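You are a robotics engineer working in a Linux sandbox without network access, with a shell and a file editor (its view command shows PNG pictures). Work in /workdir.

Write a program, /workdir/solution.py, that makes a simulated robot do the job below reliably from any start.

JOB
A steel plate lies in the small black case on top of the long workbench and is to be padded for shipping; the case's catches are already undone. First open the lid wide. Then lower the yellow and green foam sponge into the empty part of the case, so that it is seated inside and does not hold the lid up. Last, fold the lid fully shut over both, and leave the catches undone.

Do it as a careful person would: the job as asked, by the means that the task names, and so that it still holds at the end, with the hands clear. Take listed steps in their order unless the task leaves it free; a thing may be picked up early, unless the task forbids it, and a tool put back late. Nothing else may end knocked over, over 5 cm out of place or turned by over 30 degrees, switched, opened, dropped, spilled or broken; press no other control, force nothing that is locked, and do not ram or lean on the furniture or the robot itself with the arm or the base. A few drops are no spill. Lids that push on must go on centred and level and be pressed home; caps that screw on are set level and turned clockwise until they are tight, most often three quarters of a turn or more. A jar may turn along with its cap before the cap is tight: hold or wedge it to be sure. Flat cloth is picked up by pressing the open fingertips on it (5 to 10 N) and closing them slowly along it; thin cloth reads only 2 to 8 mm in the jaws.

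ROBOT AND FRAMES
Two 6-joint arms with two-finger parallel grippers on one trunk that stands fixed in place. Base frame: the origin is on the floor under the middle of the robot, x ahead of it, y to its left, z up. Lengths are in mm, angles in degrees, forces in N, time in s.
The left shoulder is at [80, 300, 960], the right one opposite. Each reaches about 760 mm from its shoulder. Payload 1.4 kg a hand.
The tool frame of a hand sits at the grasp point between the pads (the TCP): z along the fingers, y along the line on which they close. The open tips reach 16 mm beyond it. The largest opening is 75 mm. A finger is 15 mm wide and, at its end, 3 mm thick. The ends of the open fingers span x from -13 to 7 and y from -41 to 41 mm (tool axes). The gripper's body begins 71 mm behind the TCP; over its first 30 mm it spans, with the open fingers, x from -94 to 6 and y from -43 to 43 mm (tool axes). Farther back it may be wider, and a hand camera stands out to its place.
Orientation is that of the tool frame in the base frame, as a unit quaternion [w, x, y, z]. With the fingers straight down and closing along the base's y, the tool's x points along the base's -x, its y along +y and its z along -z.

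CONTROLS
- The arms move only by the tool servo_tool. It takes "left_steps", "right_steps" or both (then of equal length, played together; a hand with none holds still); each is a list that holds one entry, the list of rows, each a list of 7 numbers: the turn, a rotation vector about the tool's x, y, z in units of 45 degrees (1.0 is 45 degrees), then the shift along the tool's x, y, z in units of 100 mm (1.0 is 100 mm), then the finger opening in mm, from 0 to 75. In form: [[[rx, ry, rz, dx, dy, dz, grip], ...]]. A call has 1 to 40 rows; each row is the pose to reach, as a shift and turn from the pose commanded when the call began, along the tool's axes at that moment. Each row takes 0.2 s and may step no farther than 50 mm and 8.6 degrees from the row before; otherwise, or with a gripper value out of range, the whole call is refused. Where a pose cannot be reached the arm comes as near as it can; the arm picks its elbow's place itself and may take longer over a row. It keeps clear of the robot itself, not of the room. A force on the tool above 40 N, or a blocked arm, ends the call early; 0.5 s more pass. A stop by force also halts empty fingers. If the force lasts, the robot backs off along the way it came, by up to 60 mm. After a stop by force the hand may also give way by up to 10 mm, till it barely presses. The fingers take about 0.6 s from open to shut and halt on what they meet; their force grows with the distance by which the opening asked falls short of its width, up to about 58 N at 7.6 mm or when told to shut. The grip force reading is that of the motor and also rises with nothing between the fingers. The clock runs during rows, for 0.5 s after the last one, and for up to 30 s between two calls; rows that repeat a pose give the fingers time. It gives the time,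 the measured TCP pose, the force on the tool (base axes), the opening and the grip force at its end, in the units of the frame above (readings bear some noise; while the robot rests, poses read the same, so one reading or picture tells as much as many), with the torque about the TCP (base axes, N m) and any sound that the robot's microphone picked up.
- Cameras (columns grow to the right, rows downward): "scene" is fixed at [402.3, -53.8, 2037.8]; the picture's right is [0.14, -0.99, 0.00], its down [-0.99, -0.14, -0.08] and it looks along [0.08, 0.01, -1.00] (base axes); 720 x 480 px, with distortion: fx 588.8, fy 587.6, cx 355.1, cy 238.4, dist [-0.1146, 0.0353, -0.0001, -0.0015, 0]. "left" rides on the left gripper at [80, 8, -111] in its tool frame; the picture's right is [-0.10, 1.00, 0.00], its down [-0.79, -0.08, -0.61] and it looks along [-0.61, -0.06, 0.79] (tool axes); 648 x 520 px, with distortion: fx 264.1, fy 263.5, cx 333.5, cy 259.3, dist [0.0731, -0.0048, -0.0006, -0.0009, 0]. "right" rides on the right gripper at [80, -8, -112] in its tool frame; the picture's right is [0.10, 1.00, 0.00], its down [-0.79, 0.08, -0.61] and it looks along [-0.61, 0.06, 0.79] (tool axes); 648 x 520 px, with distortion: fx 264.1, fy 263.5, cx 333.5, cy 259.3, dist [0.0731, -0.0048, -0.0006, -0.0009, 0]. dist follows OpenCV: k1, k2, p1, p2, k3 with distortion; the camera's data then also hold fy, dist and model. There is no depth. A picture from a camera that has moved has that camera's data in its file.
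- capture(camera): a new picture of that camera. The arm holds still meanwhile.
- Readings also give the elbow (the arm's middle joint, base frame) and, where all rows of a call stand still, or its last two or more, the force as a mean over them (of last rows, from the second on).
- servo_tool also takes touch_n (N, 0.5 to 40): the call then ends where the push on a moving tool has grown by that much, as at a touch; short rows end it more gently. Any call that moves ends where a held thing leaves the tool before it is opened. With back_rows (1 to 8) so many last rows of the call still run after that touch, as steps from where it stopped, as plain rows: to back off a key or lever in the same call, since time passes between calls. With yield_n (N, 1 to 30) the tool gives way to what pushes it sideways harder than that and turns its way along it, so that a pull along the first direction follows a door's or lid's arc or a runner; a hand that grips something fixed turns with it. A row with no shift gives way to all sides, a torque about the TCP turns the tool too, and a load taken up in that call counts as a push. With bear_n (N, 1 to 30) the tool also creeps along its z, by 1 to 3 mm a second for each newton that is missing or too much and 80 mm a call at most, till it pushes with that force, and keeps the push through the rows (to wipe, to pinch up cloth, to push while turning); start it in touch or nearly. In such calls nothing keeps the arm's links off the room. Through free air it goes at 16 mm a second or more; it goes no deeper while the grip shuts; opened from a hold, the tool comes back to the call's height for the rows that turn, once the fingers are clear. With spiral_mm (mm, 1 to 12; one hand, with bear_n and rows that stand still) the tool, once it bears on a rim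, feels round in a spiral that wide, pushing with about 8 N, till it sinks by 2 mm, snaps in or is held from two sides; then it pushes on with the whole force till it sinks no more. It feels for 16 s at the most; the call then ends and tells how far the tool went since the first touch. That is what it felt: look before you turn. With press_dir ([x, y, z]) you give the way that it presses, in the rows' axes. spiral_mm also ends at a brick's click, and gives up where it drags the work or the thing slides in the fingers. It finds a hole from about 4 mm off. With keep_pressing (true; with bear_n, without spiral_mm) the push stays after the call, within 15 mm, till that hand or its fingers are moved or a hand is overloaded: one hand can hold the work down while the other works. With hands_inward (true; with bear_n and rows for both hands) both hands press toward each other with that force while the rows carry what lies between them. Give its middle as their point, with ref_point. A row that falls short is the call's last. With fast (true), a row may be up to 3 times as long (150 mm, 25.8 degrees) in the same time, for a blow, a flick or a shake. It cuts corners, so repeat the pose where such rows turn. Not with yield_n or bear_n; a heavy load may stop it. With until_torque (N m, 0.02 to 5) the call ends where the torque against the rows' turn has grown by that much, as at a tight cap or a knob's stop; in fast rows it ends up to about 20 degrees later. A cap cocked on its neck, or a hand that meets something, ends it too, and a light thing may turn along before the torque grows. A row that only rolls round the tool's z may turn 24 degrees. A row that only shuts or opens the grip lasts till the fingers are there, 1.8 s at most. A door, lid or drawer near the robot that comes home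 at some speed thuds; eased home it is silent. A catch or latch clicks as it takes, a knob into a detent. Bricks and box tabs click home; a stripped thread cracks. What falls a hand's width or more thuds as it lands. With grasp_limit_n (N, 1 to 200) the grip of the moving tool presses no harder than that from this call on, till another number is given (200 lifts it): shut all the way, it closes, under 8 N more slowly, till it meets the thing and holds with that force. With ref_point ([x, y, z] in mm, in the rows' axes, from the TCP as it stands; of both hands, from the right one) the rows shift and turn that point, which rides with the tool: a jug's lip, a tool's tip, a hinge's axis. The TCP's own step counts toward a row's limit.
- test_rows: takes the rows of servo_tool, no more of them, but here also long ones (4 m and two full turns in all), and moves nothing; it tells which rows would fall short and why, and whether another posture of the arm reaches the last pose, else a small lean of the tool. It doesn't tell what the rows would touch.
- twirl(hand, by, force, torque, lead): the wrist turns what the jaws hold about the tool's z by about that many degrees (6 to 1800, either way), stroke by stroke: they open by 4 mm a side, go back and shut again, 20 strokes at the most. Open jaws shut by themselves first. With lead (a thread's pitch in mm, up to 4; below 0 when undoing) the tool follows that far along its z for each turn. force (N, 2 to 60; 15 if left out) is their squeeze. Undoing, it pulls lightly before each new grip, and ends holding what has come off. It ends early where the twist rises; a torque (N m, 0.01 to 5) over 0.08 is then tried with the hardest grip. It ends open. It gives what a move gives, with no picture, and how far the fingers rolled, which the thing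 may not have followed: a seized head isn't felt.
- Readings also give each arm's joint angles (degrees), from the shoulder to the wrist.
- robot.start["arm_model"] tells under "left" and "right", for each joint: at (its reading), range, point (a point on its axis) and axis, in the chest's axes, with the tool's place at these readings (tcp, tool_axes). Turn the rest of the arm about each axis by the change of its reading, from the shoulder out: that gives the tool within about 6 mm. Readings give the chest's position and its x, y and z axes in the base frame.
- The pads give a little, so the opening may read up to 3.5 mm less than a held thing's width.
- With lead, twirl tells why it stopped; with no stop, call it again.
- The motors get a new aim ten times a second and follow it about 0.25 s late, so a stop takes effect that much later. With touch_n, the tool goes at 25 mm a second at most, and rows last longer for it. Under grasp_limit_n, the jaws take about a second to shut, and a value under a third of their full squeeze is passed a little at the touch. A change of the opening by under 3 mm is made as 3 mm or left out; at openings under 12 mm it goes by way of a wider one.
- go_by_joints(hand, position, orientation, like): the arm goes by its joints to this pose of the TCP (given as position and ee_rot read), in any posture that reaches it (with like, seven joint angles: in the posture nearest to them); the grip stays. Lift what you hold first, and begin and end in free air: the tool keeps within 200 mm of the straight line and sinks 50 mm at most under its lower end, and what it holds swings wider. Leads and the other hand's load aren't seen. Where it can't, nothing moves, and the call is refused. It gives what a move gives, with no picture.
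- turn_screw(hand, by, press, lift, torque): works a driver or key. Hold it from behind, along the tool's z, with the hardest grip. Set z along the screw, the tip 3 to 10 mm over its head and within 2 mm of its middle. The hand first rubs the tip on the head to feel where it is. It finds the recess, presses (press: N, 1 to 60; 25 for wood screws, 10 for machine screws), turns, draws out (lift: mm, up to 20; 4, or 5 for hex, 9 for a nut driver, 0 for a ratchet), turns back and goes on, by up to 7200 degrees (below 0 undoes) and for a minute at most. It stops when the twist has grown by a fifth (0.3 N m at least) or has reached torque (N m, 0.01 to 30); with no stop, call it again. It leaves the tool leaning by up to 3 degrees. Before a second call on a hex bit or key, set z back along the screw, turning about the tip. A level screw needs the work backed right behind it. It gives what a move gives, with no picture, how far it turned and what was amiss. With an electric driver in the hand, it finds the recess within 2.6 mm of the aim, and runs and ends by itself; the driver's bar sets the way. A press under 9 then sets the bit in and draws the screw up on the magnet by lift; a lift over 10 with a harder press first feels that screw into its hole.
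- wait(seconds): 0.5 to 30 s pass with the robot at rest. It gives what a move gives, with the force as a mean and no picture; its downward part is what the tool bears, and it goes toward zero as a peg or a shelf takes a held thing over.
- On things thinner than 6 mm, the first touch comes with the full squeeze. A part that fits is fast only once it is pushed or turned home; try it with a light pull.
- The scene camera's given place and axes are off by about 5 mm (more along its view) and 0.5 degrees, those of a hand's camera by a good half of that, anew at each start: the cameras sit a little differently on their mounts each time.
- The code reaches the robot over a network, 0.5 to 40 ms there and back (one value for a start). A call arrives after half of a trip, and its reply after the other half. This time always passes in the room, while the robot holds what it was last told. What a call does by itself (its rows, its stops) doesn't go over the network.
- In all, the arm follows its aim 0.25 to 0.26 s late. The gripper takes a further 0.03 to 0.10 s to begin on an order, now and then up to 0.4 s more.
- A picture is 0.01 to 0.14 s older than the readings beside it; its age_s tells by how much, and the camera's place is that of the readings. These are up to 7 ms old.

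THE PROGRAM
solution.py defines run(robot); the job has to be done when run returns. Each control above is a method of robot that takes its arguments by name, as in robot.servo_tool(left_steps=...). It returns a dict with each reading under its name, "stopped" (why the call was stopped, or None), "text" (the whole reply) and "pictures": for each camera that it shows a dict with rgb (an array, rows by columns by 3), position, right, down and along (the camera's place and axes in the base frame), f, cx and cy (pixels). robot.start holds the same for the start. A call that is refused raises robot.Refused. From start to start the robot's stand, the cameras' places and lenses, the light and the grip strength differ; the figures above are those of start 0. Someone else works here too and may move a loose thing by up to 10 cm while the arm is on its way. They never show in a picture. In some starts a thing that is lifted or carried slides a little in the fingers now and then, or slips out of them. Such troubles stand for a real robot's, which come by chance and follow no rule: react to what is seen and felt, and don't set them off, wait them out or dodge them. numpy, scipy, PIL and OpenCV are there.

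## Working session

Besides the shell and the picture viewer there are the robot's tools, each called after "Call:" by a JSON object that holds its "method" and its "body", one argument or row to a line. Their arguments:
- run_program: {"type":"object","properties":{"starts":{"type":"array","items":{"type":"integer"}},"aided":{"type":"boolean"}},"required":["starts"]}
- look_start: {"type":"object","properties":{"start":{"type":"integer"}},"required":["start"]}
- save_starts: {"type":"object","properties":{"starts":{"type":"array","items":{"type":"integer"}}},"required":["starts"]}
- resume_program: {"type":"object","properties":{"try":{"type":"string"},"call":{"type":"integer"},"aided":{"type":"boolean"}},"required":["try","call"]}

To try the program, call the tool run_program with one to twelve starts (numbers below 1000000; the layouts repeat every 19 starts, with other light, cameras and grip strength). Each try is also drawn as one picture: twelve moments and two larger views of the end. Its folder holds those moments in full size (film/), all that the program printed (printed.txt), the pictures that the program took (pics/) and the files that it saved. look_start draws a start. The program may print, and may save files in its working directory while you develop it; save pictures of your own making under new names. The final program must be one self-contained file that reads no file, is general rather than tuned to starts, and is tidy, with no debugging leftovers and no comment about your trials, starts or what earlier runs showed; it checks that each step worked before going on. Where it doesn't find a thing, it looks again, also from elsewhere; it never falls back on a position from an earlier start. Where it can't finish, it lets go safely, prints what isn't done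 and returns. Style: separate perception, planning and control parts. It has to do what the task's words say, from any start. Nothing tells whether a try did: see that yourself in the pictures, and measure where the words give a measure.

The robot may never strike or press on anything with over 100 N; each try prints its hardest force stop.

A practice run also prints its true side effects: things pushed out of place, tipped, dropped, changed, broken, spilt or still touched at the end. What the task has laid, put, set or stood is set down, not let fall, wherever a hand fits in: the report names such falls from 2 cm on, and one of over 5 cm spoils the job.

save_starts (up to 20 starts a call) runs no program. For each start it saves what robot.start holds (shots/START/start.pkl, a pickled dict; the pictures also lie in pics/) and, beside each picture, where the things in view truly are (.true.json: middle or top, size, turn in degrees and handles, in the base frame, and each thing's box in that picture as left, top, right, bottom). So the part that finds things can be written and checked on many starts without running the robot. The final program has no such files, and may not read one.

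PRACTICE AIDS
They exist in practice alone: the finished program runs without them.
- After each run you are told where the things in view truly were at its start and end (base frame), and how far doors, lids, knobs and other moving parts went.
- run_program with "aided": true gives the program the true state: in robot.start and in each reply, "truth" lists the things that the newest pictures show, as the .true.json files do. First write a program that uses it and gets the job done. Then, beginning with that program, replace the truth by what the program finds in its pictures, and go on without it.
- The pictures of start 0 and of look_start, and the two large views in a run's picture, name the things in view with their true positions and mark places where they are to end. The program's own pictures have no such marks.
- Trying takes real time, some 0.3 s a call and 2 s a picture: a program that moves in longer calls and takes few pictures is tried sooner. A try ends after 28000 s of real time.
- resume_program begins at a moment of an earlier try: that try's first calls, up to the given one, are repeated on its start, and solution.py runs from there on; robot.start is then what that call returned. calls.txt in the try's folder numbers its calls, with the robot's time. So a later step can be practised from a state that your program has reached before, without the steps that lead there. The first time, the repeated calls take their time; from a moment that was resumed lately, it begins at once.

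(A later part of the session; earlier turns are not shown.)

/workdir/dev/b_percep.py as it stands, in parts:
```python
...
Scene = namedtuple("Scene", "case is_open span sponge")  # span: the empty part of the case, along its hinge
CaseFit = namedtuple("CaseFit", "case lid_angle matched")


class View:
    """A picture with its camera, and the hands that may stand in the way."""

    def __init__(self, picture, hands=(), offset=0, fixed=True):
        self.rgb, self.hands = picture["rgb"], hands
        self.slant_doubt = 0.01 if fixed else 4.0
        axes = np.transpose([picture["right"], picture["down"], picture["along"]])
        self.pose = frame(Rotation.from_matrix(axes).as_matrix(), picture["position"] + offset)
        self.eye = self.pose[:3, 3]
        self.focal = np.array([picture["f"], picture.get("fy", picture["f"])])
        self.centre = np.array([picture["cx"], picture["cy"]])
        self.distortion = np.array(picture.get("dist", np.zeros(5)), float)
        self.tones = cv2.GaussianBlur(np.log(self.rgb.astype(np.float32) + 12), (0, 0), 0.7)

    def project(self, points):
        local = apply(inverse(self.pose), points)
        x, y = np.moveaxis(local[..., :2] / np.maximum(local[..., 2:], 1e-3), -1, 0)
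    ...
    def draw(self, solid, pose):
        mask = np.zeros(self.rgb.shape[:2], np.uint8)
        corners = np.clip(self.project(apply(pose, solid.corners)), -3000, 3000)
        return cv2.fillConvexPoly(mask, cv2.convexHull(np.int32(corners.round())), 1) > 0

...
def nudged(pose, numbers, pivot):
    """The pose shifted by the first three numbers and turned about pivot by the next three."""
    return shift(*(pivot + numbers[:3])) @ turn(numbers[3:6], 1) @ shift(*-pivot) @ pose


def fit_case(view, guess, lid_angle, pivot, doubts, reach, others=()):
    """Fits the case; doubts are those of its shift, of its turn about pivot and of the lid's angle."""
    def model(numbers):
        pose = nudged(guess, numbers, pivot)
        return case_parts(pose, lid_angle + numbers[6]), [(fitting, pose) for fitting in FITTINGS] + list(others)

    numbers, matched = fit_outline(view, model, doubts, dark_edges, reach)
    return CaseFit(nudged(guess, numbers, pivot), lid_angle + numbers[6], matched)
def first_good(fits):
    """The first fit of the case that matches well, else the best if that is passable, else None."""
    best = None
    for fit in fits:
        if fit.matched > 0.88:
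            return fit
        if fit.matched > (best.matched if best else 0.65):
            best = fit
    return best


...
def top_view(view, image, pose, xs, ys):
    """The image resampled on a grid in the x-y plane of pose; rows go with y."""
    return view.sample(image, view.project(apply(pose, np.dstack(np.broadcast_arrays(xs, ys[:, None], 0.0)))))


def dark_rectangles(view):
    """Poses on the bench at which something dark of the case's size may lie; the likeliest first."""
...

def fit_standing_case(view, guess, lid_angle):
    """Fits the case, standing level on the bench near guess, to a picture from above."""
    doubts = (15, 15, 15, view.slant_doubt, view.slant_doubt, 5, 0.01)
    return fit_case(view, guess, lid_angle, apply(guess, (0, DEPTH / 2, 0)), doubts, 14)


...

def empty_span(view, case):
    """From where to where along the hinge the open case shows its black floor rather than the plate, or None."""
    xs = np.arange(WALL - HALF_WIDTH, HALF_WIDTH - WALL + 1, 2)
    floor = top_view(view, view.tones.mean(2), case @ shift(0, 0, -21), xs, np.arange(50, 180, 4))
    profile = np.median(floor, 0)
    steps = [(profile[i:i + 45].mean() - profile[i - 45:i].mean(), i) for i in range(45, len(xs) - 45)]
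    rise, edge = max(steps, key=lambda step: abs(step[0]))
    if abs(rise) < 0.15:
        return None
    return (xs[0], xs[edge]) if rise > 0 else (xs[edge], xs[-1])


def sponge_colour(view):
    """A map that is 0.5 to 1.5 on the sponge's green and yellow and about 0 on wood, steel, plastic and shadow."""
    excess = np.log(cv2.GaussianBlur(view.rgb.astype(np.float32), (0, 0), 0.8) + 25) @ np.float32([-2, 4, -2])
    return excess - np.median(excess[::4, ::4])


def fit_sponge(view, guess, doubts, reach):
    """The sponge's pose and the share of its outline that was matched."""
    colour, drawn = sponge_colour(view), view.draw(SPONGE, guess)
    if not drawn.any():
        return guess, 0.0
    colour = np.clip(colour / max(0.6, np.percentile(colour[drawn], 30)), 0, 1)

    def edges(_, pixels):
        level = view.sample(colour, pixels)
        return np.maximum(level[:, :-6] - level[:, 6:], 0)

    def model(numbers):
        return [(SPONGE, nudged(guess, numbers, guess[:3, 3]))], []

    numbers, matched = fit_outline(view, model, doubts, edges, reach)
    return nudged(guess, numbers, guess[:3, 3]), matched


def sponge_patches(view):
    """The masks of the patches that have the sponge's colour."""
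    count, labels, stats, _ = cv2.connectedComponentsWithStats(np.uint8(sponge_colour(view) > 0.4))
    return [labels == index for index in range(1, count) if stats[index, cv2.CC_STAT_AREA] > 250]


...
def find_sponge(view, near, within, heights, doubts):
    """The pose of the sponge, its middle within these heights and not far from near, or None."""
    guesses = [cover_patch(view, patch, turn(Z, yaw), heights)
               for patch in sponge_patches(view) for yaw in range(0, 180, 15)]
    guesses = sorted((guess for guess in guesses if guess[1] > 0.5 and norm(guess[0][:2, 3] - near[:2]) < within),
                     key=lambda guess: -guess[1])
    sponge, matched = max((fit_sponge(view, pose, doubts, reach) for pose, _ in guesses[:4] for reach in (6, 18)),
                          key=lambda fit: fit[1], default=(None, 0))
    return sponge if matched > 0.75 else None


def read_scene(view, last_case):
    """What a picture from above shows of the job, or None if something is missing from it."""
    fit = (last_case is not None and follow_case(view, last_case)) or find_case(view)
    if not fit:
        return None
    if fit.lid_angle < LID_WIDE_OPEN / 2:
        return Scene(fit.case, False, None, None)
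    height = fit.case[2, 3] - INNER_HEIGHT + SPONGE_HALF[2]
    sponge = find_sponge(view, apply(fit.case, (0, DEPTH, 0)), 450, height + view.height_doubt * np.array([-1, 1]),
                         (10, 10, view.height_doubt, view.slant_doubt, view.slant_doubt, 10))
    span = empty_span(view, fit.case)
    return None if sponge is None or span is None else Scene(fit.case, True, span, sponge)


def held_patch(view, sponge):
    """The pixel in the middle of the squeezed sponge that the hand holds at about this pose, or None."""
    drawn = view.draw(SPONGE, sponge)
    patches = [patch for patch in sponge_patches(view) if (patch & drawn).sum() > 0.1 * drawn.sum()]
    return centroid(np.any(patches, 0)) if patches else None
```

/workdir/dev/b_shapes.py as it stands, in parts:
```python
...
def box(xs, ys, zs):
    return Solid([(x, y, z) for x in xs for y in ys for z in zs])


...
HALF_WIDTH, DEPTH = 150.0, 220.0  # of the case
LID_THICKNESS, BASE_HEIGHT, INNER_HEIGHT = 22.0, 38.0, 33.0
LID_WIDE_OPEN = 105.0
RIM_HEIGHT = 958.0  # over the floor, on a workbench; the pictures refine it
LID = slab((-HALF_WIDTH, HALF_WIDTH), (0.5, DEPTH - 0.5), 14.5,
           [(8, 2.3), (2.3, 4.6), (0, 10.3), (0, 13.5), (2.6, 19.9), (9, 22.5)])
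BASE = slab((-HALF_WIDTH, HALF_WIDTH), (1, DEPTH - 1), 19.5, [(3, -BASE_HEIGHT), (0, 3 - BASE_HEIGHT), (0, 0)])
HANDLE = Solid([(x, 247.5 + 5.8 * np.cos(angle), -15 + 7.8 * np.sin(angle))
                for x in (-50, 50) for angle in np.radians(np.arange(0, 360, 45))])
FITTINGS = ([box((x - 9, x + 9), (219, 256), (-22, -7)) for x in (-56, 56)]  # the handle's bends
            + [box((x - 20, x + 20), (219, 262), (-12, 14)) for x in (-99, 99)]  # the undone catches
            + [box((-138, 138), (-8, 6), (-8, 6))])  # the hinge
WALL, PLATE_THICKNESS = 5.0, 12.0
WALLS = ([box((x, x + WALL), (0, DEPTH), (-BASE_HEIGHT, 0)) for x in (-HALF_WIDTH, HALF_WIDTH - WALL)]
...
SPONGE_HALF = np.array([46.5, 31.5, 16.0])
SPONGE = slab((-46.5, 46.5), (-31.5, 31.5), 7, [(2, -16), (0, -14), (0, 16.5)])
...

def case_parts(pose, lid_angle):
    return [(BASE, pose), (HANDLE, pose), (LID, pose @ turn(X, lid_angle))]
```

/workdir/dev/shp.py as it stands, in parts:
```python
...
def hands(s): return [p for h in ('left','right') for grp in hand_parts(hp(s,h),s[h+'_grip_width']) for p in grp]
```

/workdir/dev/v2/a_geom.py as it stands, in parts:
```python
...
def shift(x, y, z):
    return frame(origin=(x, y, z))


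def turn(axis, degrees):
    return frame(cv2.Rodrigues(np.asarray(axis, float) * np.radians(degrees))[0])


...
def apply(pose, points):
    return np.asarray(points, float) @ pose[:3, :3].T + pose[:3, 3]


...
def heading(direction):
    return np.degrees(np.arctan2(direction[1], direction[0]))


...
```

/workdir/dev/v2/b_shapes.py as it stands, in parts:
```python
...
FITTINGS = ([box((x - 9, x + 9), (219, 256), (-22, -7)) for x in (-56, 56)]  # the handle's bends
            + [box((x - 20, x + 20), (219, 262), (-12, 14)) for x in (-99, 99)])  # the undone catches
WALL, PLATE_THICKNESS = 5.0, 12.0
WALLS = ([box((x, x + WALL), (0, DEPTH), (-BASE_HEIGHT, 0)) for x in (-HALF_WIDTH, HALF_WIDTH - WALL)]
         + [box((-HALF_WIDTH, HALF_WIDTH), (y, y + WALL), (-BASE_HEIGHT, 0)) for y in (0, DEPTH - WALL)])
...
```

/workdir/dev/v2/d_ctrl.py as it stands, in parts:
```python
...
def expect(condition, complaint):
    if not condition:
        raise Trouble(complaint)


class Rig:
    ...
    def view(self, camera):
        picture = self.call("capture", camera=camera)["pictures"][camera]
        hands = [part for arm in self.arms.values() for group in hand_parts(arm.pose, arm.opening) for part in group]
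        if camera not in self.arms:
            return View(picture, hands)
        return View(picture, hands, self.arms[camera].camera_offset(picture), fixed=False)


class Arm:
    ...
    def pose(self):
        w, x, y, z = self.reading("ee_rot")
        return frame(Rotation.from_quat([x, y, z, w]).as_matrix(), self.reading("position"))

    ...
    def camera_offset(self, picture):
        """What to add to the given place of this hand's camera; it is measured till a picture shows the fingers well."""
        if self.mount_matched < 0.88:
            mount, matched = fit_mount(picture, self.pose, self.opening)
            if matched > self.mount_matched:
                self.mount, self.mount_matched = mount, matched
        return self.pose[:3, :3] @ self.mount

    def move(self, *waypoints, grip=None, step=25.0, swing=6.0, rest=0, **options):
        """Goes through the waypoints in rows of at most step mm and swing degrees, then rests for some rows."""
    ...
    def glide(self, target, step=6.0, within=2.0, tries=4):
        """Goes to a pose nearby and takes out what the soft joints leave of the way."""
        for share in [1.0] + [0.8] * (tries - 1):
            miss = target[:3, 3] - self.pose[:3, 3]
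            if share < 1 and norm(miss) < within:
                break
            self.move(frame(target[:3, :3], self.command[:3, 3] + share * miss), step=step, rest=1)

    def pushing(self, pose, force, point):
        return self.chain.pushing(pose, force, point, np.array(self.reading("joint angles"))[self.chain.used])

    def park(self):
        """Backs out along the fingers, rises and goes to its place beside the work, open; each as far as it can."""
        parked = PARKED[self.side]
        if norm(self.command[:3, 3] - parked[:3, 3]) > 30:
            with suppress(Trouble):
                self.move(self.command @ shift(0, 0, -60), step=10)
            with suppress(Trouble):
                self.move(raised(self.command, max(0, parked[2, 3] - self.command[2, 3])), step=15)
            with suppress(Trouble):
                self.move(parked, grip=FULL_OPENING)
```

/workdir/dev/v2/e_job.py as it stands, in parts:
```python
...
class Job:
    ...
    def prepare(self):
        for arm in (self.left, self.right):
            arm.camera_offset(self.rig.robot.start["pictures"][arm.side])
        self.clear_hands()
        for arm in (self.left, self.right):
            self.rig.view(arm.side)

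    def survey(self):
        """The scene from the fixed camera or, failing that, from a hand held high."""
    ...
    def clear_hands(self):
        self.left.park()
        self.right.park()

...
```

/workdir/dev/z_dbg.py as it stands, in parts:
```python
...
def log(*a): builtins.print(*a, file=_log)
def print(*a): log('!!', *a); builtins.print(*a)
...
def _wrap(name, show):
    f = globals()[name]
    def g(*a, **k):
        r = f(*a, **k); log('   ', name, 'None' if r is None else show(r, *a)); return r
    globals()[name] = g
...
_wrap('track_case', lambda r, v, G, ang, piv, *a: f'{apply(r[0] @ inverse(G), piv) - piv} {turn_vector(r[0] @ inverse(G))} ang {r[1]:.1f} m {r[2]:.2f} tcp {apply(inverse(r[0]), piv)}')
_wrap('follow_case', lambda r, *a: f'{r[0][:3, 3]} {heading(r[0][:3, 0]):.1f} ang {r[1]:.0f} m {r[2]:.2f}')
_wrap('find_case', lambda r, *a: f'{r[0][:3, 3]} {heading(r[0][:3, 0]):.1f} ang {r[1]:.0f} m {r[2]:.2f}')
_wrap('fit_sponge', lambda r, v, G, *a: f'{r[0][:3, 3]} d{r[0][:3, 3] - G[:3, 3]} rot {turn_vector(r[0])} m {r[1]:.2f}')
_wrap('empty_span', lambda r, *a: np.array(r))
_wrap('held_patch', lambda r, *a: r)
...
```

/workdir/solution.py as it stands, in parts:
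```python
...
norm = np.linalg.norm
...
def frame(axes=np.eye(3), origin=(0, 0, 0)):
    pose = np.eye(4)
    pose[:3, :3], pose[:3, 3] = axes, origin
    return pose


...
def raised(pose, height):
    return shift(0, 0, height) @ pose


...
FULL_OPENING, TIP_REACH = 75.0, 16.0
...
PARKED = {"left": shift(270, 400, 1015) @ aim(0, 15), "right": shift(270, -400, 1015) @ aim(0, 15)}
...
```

```bash
cd /workdir; python3 - <<'EOF'
def sub(f,a,b):
    s=open(f).read(); assert s.count(a)==1,(f,a,s.count(a)); open(f,'w').write(s.replace(a,b))
f='dev/b_shapes.py'
sub(f,"""            + [box((x - 20, x + 20), (219, 262), (-12, 14)) for x in (-99, 99)]  # the undone catches
            + [box((-138, 138), (-8, 6), (-8, 6))])  # the hinge
""","""            + [box((x - 20, x + 20), (219, 262), (-12, 14)) for x in (-99, 99)])  # the undone catches
HINGE = box((-138, 138), (4, 14), (-8, 4))  # in the lid's frame
""")
f='dev/b_percep.py'
sub(f,"""        pose = nudged(guess, numbers, pivot)
        return case_parts(pose, lid_angle + numbers[6]), [(fitting, pose) for fitting in FITTINGS] + list(others)
""","""        pose = nudged(guess, numbers, pivot)
        lid = pose @ turn(X, lid_angle + numbers[6])
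        return [(BASE, pose), (HANDLE, pose), (LID, lid)], [*((part, pose) for part in FITTINGS), (HINGE, lid), *others]
""")
EOF
cat > dev/w2.py <<'EOF'
exec(open('/workdir/dev/shp.py').read())
import sys,os
def things(s):
    T=s['truth']; T=T['things'] if isinstance(T,dict) else T
    return {t['name']:t for t in T}
def rise(view,case):
    xs = np.arange(WALL - HALF_WIDTH, HALF_WIDTH - WALL + 1, 2)
    floor = top_view(view, view.tones.mean(2), case @ shift(0, 0, -21), xs, np.arange(50, 180, 4))
    p = np.median(floor, 0)
    wide=max([(p[i:i + 45].mean() - p[i - 45:i].mean(),xs[i]) for i in range(45, len(xs) - 45)],key=lambda a:abs(a[0]))
    nar=max([(p[i+2:i + 8].mean() - p[i - 8:i-2].mean(),xs[i]) for i in range(45, len(xs) - 45)],key=lambda a:abs(a[0]))
    return 'wide %.2f %d narrow %.2f %d'%(*wide,*nar)
seen={}
for f in sorted(glob.glob('runs/01[4-8]_start*/snap*_scene.pkl')):
    s=pickle.load(open(f,'rb')); T=things(s); lid=T['small socket case lid']
    key=(f.split('/')[1][4:],lid['now']>50); seen[key]=seen.get(key,0)+1
    if seen[key]>1+key[1]: continue
    v=View(s['pictures']['scene'],hands(s))
    C=shift(*lid['pivot'])@turn(Z,heading(lid['axis']))
    r={}
    for ang in (0.,105.):
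        a=fit_standing_case(v,C,ang); r[ang]=a
    a=r[105. if key[1] else 0.]
    print(f[5:].ljust(32),int(lid['now']),'open %.2f shut %.2f'%(r[105.].matched,r[0.].matched),(a.case[:3,3]-C[:3,3]).round(),rise(v,a.case))
EOF
python3 dev/w2.py
```

```text
014_start1/snap005_scene.pkl     0 open 0.53 shut 0.97 [ 4. -5. -1.] wide -0.12 -55 narrow -0.10 -3
014_start1/snap030_scene.pkl     105 open 0.80 shut 0.70 [  7.  -6. -13.] wide 0.59 9 narrow 0.76 11
014_start1/snap053_scene.pkl     105 open 0.93 shut 0.69 [ 5. -5. -8.] wide 0.72 9 narrow 0.99 5
015_start2/snap005_scene.pkl     0 open 0.53 shut 0.97 [ 1.  0. -0.] wide -0.16 -55 narrow -0.09 -7
015_start2/snap029_scene.pkl     105 open 0.94 shut 0.93 [  6.  -1. -14.] wide 0.61 9 narrow 0.77 11
015_start2/snap053_scene.pkl     105 open 0.91 shut 0.91 [  5.  -1. -13.] wide 0.73 9 narrow 0.87 7
015_start3/snap005_scene.pkl     0 open 0.58 shut 1.00 [ 1. 10.  1.] wide -0.14 -49 narrow -0.11 3
015_start3/snap029_scene.pkl     105 open 0.98 shut 0.99 [1. 9. 0.] wide 0.58 9 narrow 0.78 7
015_start4/snap005_scene.pkl     0 open 0.46 shut 0.92 [ 1. -2.  5.] wide -0.11 -55 narrow -0.11 -13
015_start4/snap029_scene.pkl     105 open 0.89 shut 0.84 [ 2. -2.  2.] wide 0.59 9 narrow 0.77 11
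017_start3/snap035_scene.pkl     105 open 0.98 shut 0.99 [1. 9. 1.] wide 0.58 9 narrow 0.78 7
017_start4/snap036_scene.pkl     105 open 0.90 shut 0.83 [ 2. -2.  3.] wide 0.60 9 narrow 0.78 11
017_start5/snap005_scene.pkl     0 open 0.53 shut 0.96 [ 1. 18.  8.] wide -0.17 -55 narrow -0.09 -5
017_start5/snap033_scene.pkl     105 open 0.90 shut 0.87 [ 4. 17. -3.] wide 0.63 9 narrow 0.80 11
017_start5/snap060_scene.pkl     105 open 0.91 shut 0.85 [ 4. 16. -2.] wide 0.78 9 narrow 1.11 5
017_start6/snap007_scene.pkl     0 open 0.52 shut 0.92 [-7.  9.  7.] wide -0.19 -55 narrow -0.11 -7
017_start6/snap035_scene.pkl     105 open 0.89 shut 0.94 [-3.  6. -2.] wide 0.55 9 narrow 0.72 11
017_start6/snap051_scene.pkl     105 open 0.93 shut 0.94 [-3.  6. -3.] wide 0.56 9 narrow 0.72 11
017_start7/snap007_scene.pkl     0 open 0.58 shut 0.99 [  6. -11.   4.] wide -0.09 -55 narrow -0.10 -3
017_start7/snap034_scene.pkl     105 open 0.99 shut 0.99 [  7. -11.  -0.] wide 0.60 9 narrow 0.75 9
017_start7/snap059_scene.pkl     105 open 0.99 shut 0.99 [  7. -11.  -0.] wide 0.66 11 narrow 1.17 9
017_start8/snap005_scene.pkl     0 open 0.55 shut 1.00 [ 7. -4. -1.] wide -0.14 -51 narrow -0.11 5
017_start8/snap032_scene.pkl     105 open 1.00 shut 0.98 [ 6. -4. -1.] wide 0.58 7 narrow 0.77 7
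017_start8/snap057_scene.pkl     105 open 1.00 shut 0.99 [ 6. -4. -1.] wide 0.58 9 narrow 0.92 7
018_start10/snap009_scene.pkl    0 open 0.55 shut 0.98 [-0.  5. 10.] wide -0.08 -49 narrow -0.09 3
018_start10/snap038_scene.pkl    105 open 0.93 shut 0.91 [3. 4. 1.] wide 0.62 9 narrow 0.83 7
018_start10/snap066_scene.pkl    105 open 0.92 shut 0.92 [3. 4. 1.] wide 0.60 9 narrow 0.99 7
018_start11/snap009_scene.pkl    0 open 0.54 shut 0.98 [ 16. -11.  -4.] wide -0.19 -55 narrow -0.09 -5
018_start11/snap038_scene.pkl    105 open 0.95 shut 0.78 [ 19.  -5. -27.] wide 0.58 7 narrow 0.75 11
018_start11/snap065_scene.pkl    105 open 0.95 shut 0.81 [ 18.  -5. -22.] wide 0.76 9 narrow -0.89 -39
018_start12/snap009_scene.pkl    0 open 0.56 shut 1.00 [ 4. -0. 13.] wide -0.11 -55 narrow -0.09 -3
018_start12/snap037_scene.pkl    105 open 0.99 shut 0.99 [ 6. -0. 10.] wide 0.56 9 narrow 0.71 7
018_start12/snap065_scene.pkl    105 open 0.99 shut 0.99 [ 6. -0.  9.] wide 0.67 11 narrow 1.08 5
018_start13/snap009_scene.pkl    0 open 0.55 shut 0.96 [-1. -4. -1.] wide -0.19 -55 narrow -0.10 -5
018_start13/snap037_scene.pkl    105 open 0.98 shut 0.77 [  1.  -2. -15.] wide 0.58 9 narrow 0.74 11
018_start13/snap064_scene.pkl    105 open 0.98 shut 0.78 [  1.  -3. -10.] wide 0.75 9 narrow -0.91 -37
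018_start14/snap009_scene.pkl    0 open 0.56 shut 0.96 [-8. -1. -9.] wide -0.14 -49 narrow -0.11 5
018_start14/snap036_scene.pkl    105 open 0.99 shut 0.69 [ -7.   1. -16.] wide 0.58 7 narrow 0.79 7
018_start14/snap059_scene.pkl    105 open 0.99 shut 0.67 [ -7.   1. -16.] wide 0.57 7 narrow 0.77 5
018_start15/snap009_scene.pkl    0 open 0.54 shut 0.98 [14.  9.  4.] wide -0.17 -51 narrow -0.12 -1
018_start15/snap037_scene.pkl    105 open 0.94 shut 0.95 [15.  8.  0.] wide 0.56 9 narrow 0.75 7
018_start15/snap063_scene.pkl    105 open 0.94 shut 0.92 [15.  8.  0.] wide 0.59 11 narrow 1.32 7
018_start9/snap009_scene.pkl     0 open 0.54 shut 1.00 [ 4. -7. 12.] wide -0.19 -55 narrow -0.09 -13
018_start9/snap048_scene.pkl     105 open 0.93 shut 0.92 [ 6. -9. -1.] wide 0.60 9 narrow 0.79 11
018_start9/snap075_scene.pkl     105 open 0.90 shut 0.90 [ 5. -8.  1.] wide 0.80 9 narrow 1.46 5
```

```bash
cd /workdir; grep -h track_case runs/01[5-8]*/log.txt | grep -oE ' m [0-9.]+' | cut -c4- | sort -n | head -30 | tr '\n' ' '; echo; python3 - <<'EOF'
s=open('dev/b_percep.py').read()
a=s.index('def fit_standing_case'); b=s.index('def sponge_colour')
s=s[:a]+'''def empty_span(view, case):
    """From where to where along the hinge the case shows its black floor rather than the plate; None if it is shut."""
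    xs, ys = np.arange(WALL - HALF_WIDTH, HALF_WIDTH - WALL + 1, 2), np.arange(40, 190, 4)
    tones, green = (top_view(view, image, case @ shift(0, 0, PLATE_THICKNESS - INNER_HEIGHT), xs, ys)
                    for image in (view.tones.mean(2), view.green))
    profile = np.ma.median(np.ma.masked_where(green > 0.3, tones), 0).filled(tones.mean())
    steps = [(profile[i:i + 45].mean() - profile[i - 45:i].mean(), i) for i in range(45, len(xs) - 45)]
    rise, edge = max(steps, key=lambda step: abs(step[0]))
    if abs(rise) < 0.35:
        return None
    return (xs[0], xs[edge]) if rise > 0 else (xs[edge], xs[-1])


def fit_standing_case(view, guess):
    """Fits the case, standing near guess, to a picture from above: as open where the plate shows, else as shut."""
    doubts = (15, 15, 15, view.slant_doubt, view.slant_doubt, 5, 0.01)
    fits = [fit_case(view, guess, angle, apply(guess, (0, DEPTH / 2, 0)), doubts, 14) for angle in (0.0, LID_WIDE_OPEN)]
    return max((fit for fit in fits if fit.matched > PASSABLE and is_open(fit) == bool(empty_span(view, fit.case))),
               key=lambda fit: fit.matched, default=CaseFit(guess, 0.0, 0.0))


def is_open(fit):
    return bool(fit.lid_angle > LID_WIDE_OPEN / 2)


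def find_case(view, last):
    """The case in a picture from above, or None; last is where it was seen before, if it was."""
    def guesses():
        if last is not None:
            yield last
        for middle, flip in product(dark_rectangles(view), (0, 180)):
            yield middle @ turn(Z, flip) @ shift(0, -DEPTH / 2, 0)
        if last is not None:
            for yaw, (x, y) in product((0, -20, 20), sorted(product(range(-105, 106, 35), repeat=2), key=norm)):
                yield last @ shift(x, y + DEPTH / 2, 0) @ turn(Z, yaw) @ shift(0, -DEPTH / 2, 0)

    def handle_tone(case):
        xs, ys = np.arange(-45, 46, 5), np.arange(238, 264, 2)
        return top_view(view, view.tones.mean(2), case @ shift(0, 0, -14), xs, ys).mean(1).min()

    fit = first_good(fit_standing_case(view, guess) for guess in guesses())
    if fit is None or is_open(fit):
        return fit
    return fit._replace(case=min(fit.case, fit.case @ shift(0, DEPTH, 0) @ turn(Z, 180), key=handle_tone))


def levelling(view, case):
    """The correction of the camera's pose that stands the fitted case level on the bench."""
    upright = shift(*view.eye) @ turn(np.degrees(np.cross(case[:3, 2], Z)), 1) @ shift(*-view.eye)
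    middle = apply(upright @ case, (0, DEPTH / 2, 0))
    return shift(*(middle - view.eye) * (RIM_HEIGHT - middle[2]) / (middle - view.eye)[2]) @ upright


'''+s[b:]
a=s.index('def sponge_colour'); b=s.index('def fit_sponge')
s=s[:a]+s[b:]
def sub(a,b):
    global s
    assert s.count(a)==1,(a,s.count(a)); s=s.replace(a,b)
sub('''    colour, drawn = sponge_colour(view), view.draw(SPONGE, guess)
''','''    drawn = view.draw(SPONGE, guess)
''')
sub("np.clip(colour / max(0.6, np.percentile(colour[drawn], 30)), 0, 1)","np.clip(view.green / max(0.6, np.percentile(view.green[drawn], 30)), 0, 1)")
sub("sponge_colour(view) > 0.4","view.green > 0.4")
sub('''(0, 0), 0.7)

''','''(0, 0), 0.7)
        self.green = greenness(self.rgb)

''')
sub('''class View:
''','''def greenness(rgb):
    """A map that is 0.5 to 1.5 on the sponge's green and yellow and about 0 on wood, steel, plastic and shadow."""
    excess = np.log(cv2.GaussianBlur(rgb.astype(np.float32), (0, 0), 0.8) + 25) @ np.float32([-2, 4, -2])
    return excess - np.median(excess[::4, ::4])


class View:
''')
sub('''CaseFit = namedtuple("CaseFit", "case lid_angle matched")
''','''CaseFit = namedtuple("CaseFit", "case lid_angle matched")
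GOOD, PASSABLE = 0.88, 0.75  # shares of an outline that are matched
''')
sub("if fit.matched > 0.88:","if fit.matched > GOOD:")
sub("best.matched if best else 0.65","best.matched if best else PASSABLE")
sub("if matched > 0.75 else None","if matched > PASSABLE else None")
a=s.index('def read_scene'); b=s.index('def held_patch')
s=s[:a]+'''def read_scene(view, last_case):
    """What a picture from above shows of the job, or None if something is missing from it."""
    fit = find_case(view, last_case)
    if fit is None:
        return None
    level = levelling(view, fit.case)
    if not is_open(fit):
        return Scene(level @ fit.case, False, None, None)
    height = fit.case[2, 3] - INNER_HEIGHT + SPONGE_HALF[2]
    sponge = find_sponge(view, apply(fit.case, (0, DEPTH, 0)), 450, height + view.slant_doubt * np.array([-5, 5]),
                         (10, 10, 1 + 5 * view.slant_doubt, view.slant_doubt, view.slant_doubt, 10))
    return None if sponge is None else Scene(level @ fit.case, True, empty_span(view, fit.case), level @ sponge)


'''+s[b:]
open('dev/b_percep.py','w').write(s)
s=open('dev/b_shapes.py').read()
a=s.index('\n\ndef case_parts'); s=s[:a]; open('dev/b_shapes.py','w').write(s)
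EOF
tail -5 dev/b_shapes.py
cat >> dev/shp.py <<'EOF'
def case_parts(pose, lid_angle): return [(BASE, pose), (HANDLE, pose), (LID, pose @ turn(X, lid_angle))]
def things(s):
    T=s['truth']; T=T['things'] if isinstance(T,dict) else T
    return {t['name']:t for t in T}
EOF
cat > dev/w3.py <<'EOF'
exec(open('/workdir/dev/shp.py').read())
from multiprocessing import Pool
cv2.setNumThreads(1)
def one(f):
    s=pickle.load(open(f,'rb')); T=things(s); lid=T['small socket case lid']
    v=View(s['pictures']['scene'],hands(s))
    C=shift(*lid['pivot'])@turn(Z,heading(lid['axis'])); o=f[5:].ljust(32)+'%3d '%lid['now']
    for last in ([None] if lid['now']<50 else [])+[shift(8,-8,0)@C, shift(60,-70,0)@C@turn(Z,17)]:
        t=time.time(); r=read_scene(v,last)
        if r is None: o+='| None '; continue
        o+='| %s %s %.0f %s'%('open' if r.is_open else 'shut',(r.case[:3,3]-C[:3,3]).round(),heading(r.case[:3,0])-28,'' if r.sponge is None else '%s %s'%(np.array(r.span),(r.sponge[:3,3]-T['sponge']['centre']).round()))+' %.0fs '%(time.time()-t)
    return o
seen={};fs=[]
for f in sorted(glob.glob('runs/01[4-8]_start*/snap*_scene.pkl')):
    s=pickle.load(open(f,'rb')); T=things(s); lid=T['small socket case lid']
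    key=(f.split('/')[1][4:],lid['now']>50); seen[key]=seen.get(key,0)+1
    if seen[key]<=1+key[1]: fs.append(f)
with Pool(4) as p:
    for o in p.imap(one,fs): print(o)
EOF
nproc; OMP_NUM_THREADS=1 python3 dev/w3.py
```

```text
0.77 0.81 0.87 0.88 0.88 0.88 0.89 0.90 0.90 0.90 0.90 0.90 0.90 0.90 0.90 0.90 0.90 0.90 0.91 0.91 0.91 0.91 0.91 0.91 0.91 0.91 0.91 0.91 0.91 0.91 
def hand_parts(pose, opening):
    """The ends of the fingers, and the rest of the hand."""
    sides = [pose @ np.diag([1, side, 1, 1]) @ shift(0, opening / 2, 0) for side in (-1, 1)]
    return ([(half, side) for side in sides for half in FINGER_HALVES],
            [(FINGER_ROOT, side) for side in sides] + [(part, pose) for part in HAND_BODY])
2
014_start1/snap005_scene.pkl      0 | shut [ 4. -5.  0.] 0  2s | shut [ 4. -5.  0.] 0  0s | shut [ 4. -5.  0.] 0  2s 
014_start1/snap030_scene.pkl    105 | open [ 7. -6.  0.] 0 [-145.    5.] [ 3. -1.  5.] 2s | open [ 4. -6.  0.] 0 [-145.    9.] [ 4. -5.  5.] 37s 
014_start1/snap053_scene.pkl    105 | open [ 7. -6.  0.] 0 [-145.    7.] [ 6. -5.  0.] 6s | open [ 7. -6.  0.] 0 [-145.    7.] [ 6. -5.  0.] 5s 
015_start2/snap005_scene.pkl      0 | shut [1. 0. 0.] -0  2s | shut [1. 0. 0.] -0  1s | shut [1. 0. 0.] -0  3s 
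015_start2/snap029_scene.pkl    105 | open [ 4. -2.  0.] -0 [-145.    9.] [2. 4. 5.] 2s | open [ 4. -2.  0.] -0 [-145.    9.] [2. 5. 5.] 5s 
015_start2/snap053_scene.pkl    105 | open [ 3. -2.  0.] 0 [-145.    9.] [ 3. -0.  0.] 1s | open [ 3. -1.  0.] -0 [-145.    9.] [4. 0. 0.] 4s 
015_start3/snap005_scene.pkl      0 | shut [ 1. 10.  0.] -0  2s | shut [ 1. 10.  0.] -0  0s | shut [ 1. 10.  0.] -0  2s 
015_start3/snap029_scene.pkl    105 | open [1. 9. 0.] -0 [-145.    9.] [-0. 11.  5.] 2s | open [1. 9. 0.] -0 [-145.    9.] [-0. 11.  5.] 6s 
015_start4/snap005_scene.pkl      0 | shut [ 1. -4.  0.] 0  2s | shut [ 1. -4.  0.] 0  1s | shut [ 1. -4.  0.] 0  2s 
015_start4/snap029_scene.pkl    105 | open [ 2. -3.  0.] -0 [-145.    9.] [ 1. -2.  5.] 2s | open [ 2. -3.  0.] 0 [-145.    9.] [ 1. -2.  5.] 35s 
017_start3/snap035_scene.pkl    105 | open [1. 9. 0.] -0 [-145.    9.] [-0. 11.  5.] 2s | open [1. 9. 0.] -0 [-145.    9.] [ 0. 11.  5.] 6s 
017_start4/snap036_scene.pkl    105 | open [ 2. -3.  0.] -0 [-145.    9.] [ 1. -2.  5.] 2s | open [ 2. -3.  0.] -0 [-145.    9.] [ 1. -2.  5.] 35s 
017_start5/snap005_scene.pkl      0 | shut [ 1. 20.  0.] 0  4s | shut [ 1. 20.  0.] 0  1s | shut [ 1. 20.  0.] 0  5s 
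017_start5/snap033_scene.pkl    105 | open [ 4. 16.  0.] 0 [-145.    9.] [ 1. 18.  5.] 2s | open [ 4. 16.  0.] 0 [-145.    9.] [ 1. 18.  5.] 47s 
017_start5/snap060_scene.pkl    105 | open [ 4. 16.  0.] 0 [-145.    9.] [ 3. 21.  0.] 2s | open [ 4. 16.  0.] 0 [-145.    9.] [ 3. 21.  0.] 46s 
017_start6/snap007_scene.pkl      0 | shut [-6.  9.  0.] -0  2s | shut [-6.  9.  0.] -0  0s | shut [-6.  9.  0.] -0  3s 
017_start6/snap035_scene.pkl    105 | open [-3.  6.  0.] 0 [-145.    9.] [-4. 13.  5.] 1s | open [-3.  6.  0.] -0 [-145.    9.] [-4. 13.  5.] 34s 
017_start6/snap051_scene.pkl    105 | None | None 
017_start7/snap007_scene.pkl      0 | shut [  6. -12.   0.] 0  2s | shut [  7. -12.   0.] 0  1s | shut [  6. -12.   0.] 0  2s 
017_start7/snap034_scene.pkl    105 | open [  7. -11.   0.] 0 [-145.    9.] [  6. -10.   5.] 2s | open [  7. -11.   0.] 0 [-145.    7.] [  6. -10.   5.] 6s 
017_start7/snap059_scene.pkl    105 | open [  7. -11.   0.] 0 [-145.    9.] [ 10. -13.   0.] 2s | open [  7. -11.   0.] 0 [-145.    9.] [ 11. -13.   0.] 5s 
017_start8/snap005_scene.pkl      0 | shut [ 7. -4.  0.] -0  2s | shut [ 7. -4.  0.] -0  0s | shut [ 7. -4.  0.] -0  2s 
017_start8/snap032_scene.pkl    105 | open [ 6. -4.  0.] -0 [-145.    7.] [ 7. -3.  5.] 2s | open [ 6. -4.  0.] -0 [-145.    9.] [ 6. -3.  5.] 28s 
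017_start8/snap057_scene.pkl    105 | open [ 6. -4.  0.] -0 [-145.    9.] [12. -4.  0.] 2s | open [ 6. -4.  0.] -0 [-145.    9.] [12. -4.  0.] 6s 
018_start10/snap009_scene.pkl     0 | shut [3. 7. 0.] 0  2s | shut [3. 7. 0.] 0  1s | shut [3. 7. 0.] 0  2s 
018_start10/snap038_scene.pkl   105 | open [4. 4. 0.] 0 [-145.    9.] [2. 6. 5.] 1s | open [4. 4. 0.] 0 [-145.    9.] [2. 6. 5.] 6s 
018_start10/snap066_scene.pkl   105 | open [4. 4. 0.] 0 [-145.    9.] [6. 9. 0.] 1s | open [4. 4. 0.] 0 [-145.    9.] [6. 8. 0.] 4s 
018_start11/snap009_scene.pkl     0 | shut [ 16. -12.   0.] -0  2s | shut [ 16. -12.   0.] -0  0s | shut [ 16. -12.   0.] -0  2s 
018_start11/snap038_scene.pkl   105 | open [ 18. -11.   0.] -0 [-145.    7.] [ 18. -11.   5.] 2s | open [ 18. -11.   0.] -0 [-145.    7.] [ 18. -11.   5.] 4s 
018_start11/snap065_scene.pkl   105 | open [ 18. -10.   0.] -0 [-145.    7.] [17. -9.  0.] 2s | open [ 18. -10.   0.] -0 [-145.    7.] [17. -9.  0.] 39s 
018_start12/snap009_scene.pkl     0 | shut [ 8. -2.  0.] -0  2s | shut [ 8. -2.  0.] -0  1s | shut [ 8. -2.  0.] -0  2s 
018_start12/snap037_scene.pkl   105 | open [ 9. -2.  0.] -0 [-145.    9.] [11.  1.  5.] 2s | open [ 8. -2.  0.] -0 [-145.    9.] [11.  0.  5.] 33s 
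018_start12/snap065_scene.pkl   105 | open [ 8. -2.  0.] -0 [-145.    9.] [12. -3.  0.] 2s | open [ 8. -2.  0.] -0 [-145.    9.] [13. -3.  0.] 25s 
018_start13/snap009_scene.pkl     0 | shut [-1. -4.  0.] 0  2s | shut [-1. -4.  0.] 1  0s | shut [-1. -4.  0.] 0  2s 
018_start13/snap037_scene.pkl   105 | open [ 1. -5.  0.] 1 [-145.    9.] [-2. -7.  5.] 6s | open [ 2. -5.  0.] 1 [-145.    7.] [-3. -6.  5.] 35s 
018_start13/snap064_scene.pkl   105 | open [ 1. -5.  0.] 0 [-145.    9.] [-0. -4.  0.] 2s | open [ 0. -5.  0.] 1 [-145.    9.] [-0. -4.  0.] 33s 
018_start14/snap009_scene.pkl     0 | shut [-11.  -4.   0.] 0  2s | shut [-11.  -4.   0.] 0  2s | shut [-11.  -4.   0.] 0  2s 
018_start14/snap036_scene.pkl   105 | open [-11.  -4.   0.] 0 [-145.    7.] [-12.  -5.   5.] 2s | open [-11.  -3.   0.] 0 [-145.    7.] [-12.  -6.   5.] 4s 
018_start14/snap059_scene.pkl   105 | open [-11.  -4.   0.] 0 [-145.    7.] [-12.  -5.   5.] 2s | open [-11.  -4.   0.] 0 [-145.    7.] [-12.  -5.   5.] 4s 
018_start15/snap009_scene.pkl     0 | shut [15. 10.  0.] 1  1s | shut [15. 10.  0.] 1  0s | shut [15. 10.  0.] 1  2s 
018_start15/snap037_scene.pkl   105 | open [15.  7.  0.] 1 [-145.    9.] [13. 10.  5.] 1s | open [15.  7.  0.] 1 [-145.    9.] [13. 10.  5.] 31s 
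018_start15/snap063_scene.pkl   105 | open [15.  7.  0.] 1 [-145.    9.] [18. 10.  0.] 1s | open [15.  7.  0.] 1 [-145.    9.] [18. 10.  0.] 31s 
018_start9/snap009_scene.pkl      0 | shut [ 4. -8.  0.] 0  4s | shut [ 4. -8.  0.] 0  1s | shut [ 4. -8.  0.] 0  3s 
018_start9/snap048_scene.pkl    105 | open [ 6. -9.  0.] -0 [-145.    9.] [ 4. -5.  5.] 1s | open [  5. -10.   0.] -0 [-145.    9.] [ 4. -5.  5.] 20s 
018_start9/snap075_scene.pkl    105 | open [ 6. -9.  0.] -0 [-145.    9.] [ 3. -9.  0.] 1s | open [ 5. -9.  0.] -0 [-145.    9.] [ 4. -9.  0.] 19s 
```

```bash
cd /workdir; python3 - <<'EOF'
def sub(f,a,b):
    s=open(f).read(); assert s.count(a)==1,(f,a,s.count(a)); open(f,'w').write(s.replace(a,b))
f='dev/d_ctrl.py'
sub(f,"""            self.move(frame(target[:3, :3], self.command[:3, 3] + share * miss), step=step, rest=1)
""","""            self.move(frame(target[:3, :3], self.command[:3, 3] + share * miss), step=step, rest=1)
            expect(norm(self.command[:3, 3] - self.pose[:3, 3]) < 24, f"something is in the {self.side} hand's way")
""")
sub(f,"self.mount_matched < 0.88","self.mount_matched < GOOD")
f='dev/e_job.py'
sub(f,"""            arm.camera_offset(self.rig.robot.start["pictures"][arm.side])
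        self.clear_hands()
        for arm in (self.left, self.right):
            self.rig.view(arm.side)
""","""            arm.camera_offset(self.rig.robot.start["pictures"][arm.side])
            arm.park(back=0)
            self.rig.view(arm.side)
""")
sub(f,"""        self.clear_hands()
        self.done = True
""","""        self.clear_hands()
        self.done = not self.survey().is_open
""")
f='dev/d_ctrl.py'
s=open(f).read(); a=s.index('    def park(self)')
s=s[:a]+'''    def park(self, back=60):
        """Backs out along the fingers, rises and goes to its place beside the work, open; each as far as it can."""
        parked = PARKED[self.side]
        if norm(self.command[:3, 3] - parked[:3, 3]) < 30 and self.grip == FULL_OPENING:
            return
        if back:
            with suppress(Trouble):
                self.move(self.command @ shift(0, 0, -back), step=10)
        if self.command[2, 3] < parked[2, 3]:
            with suppress(Trouble):
                self.move(raised(self.command, parked[2, 3] - self.command[2, 3]), step=15)
        with suppress(Trouble):
            self.move(parked, grip=FULL_OPENING)
'''
open(f,'w').write(s)
f='dev/z_dbg.py'
s=open(f).read(); s='\n'.join(l for l in s.split('\n') if "_wrap('follow_case'" not in l and "_wrap('empty_span'" not in l); open(f,'w').write(s)
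EOF
dev/mkd.sh z_dbg.py; python3 -m pyflakes solution.py 2>&1 | head
```

```text
python3.13: No module named pyflakes
```

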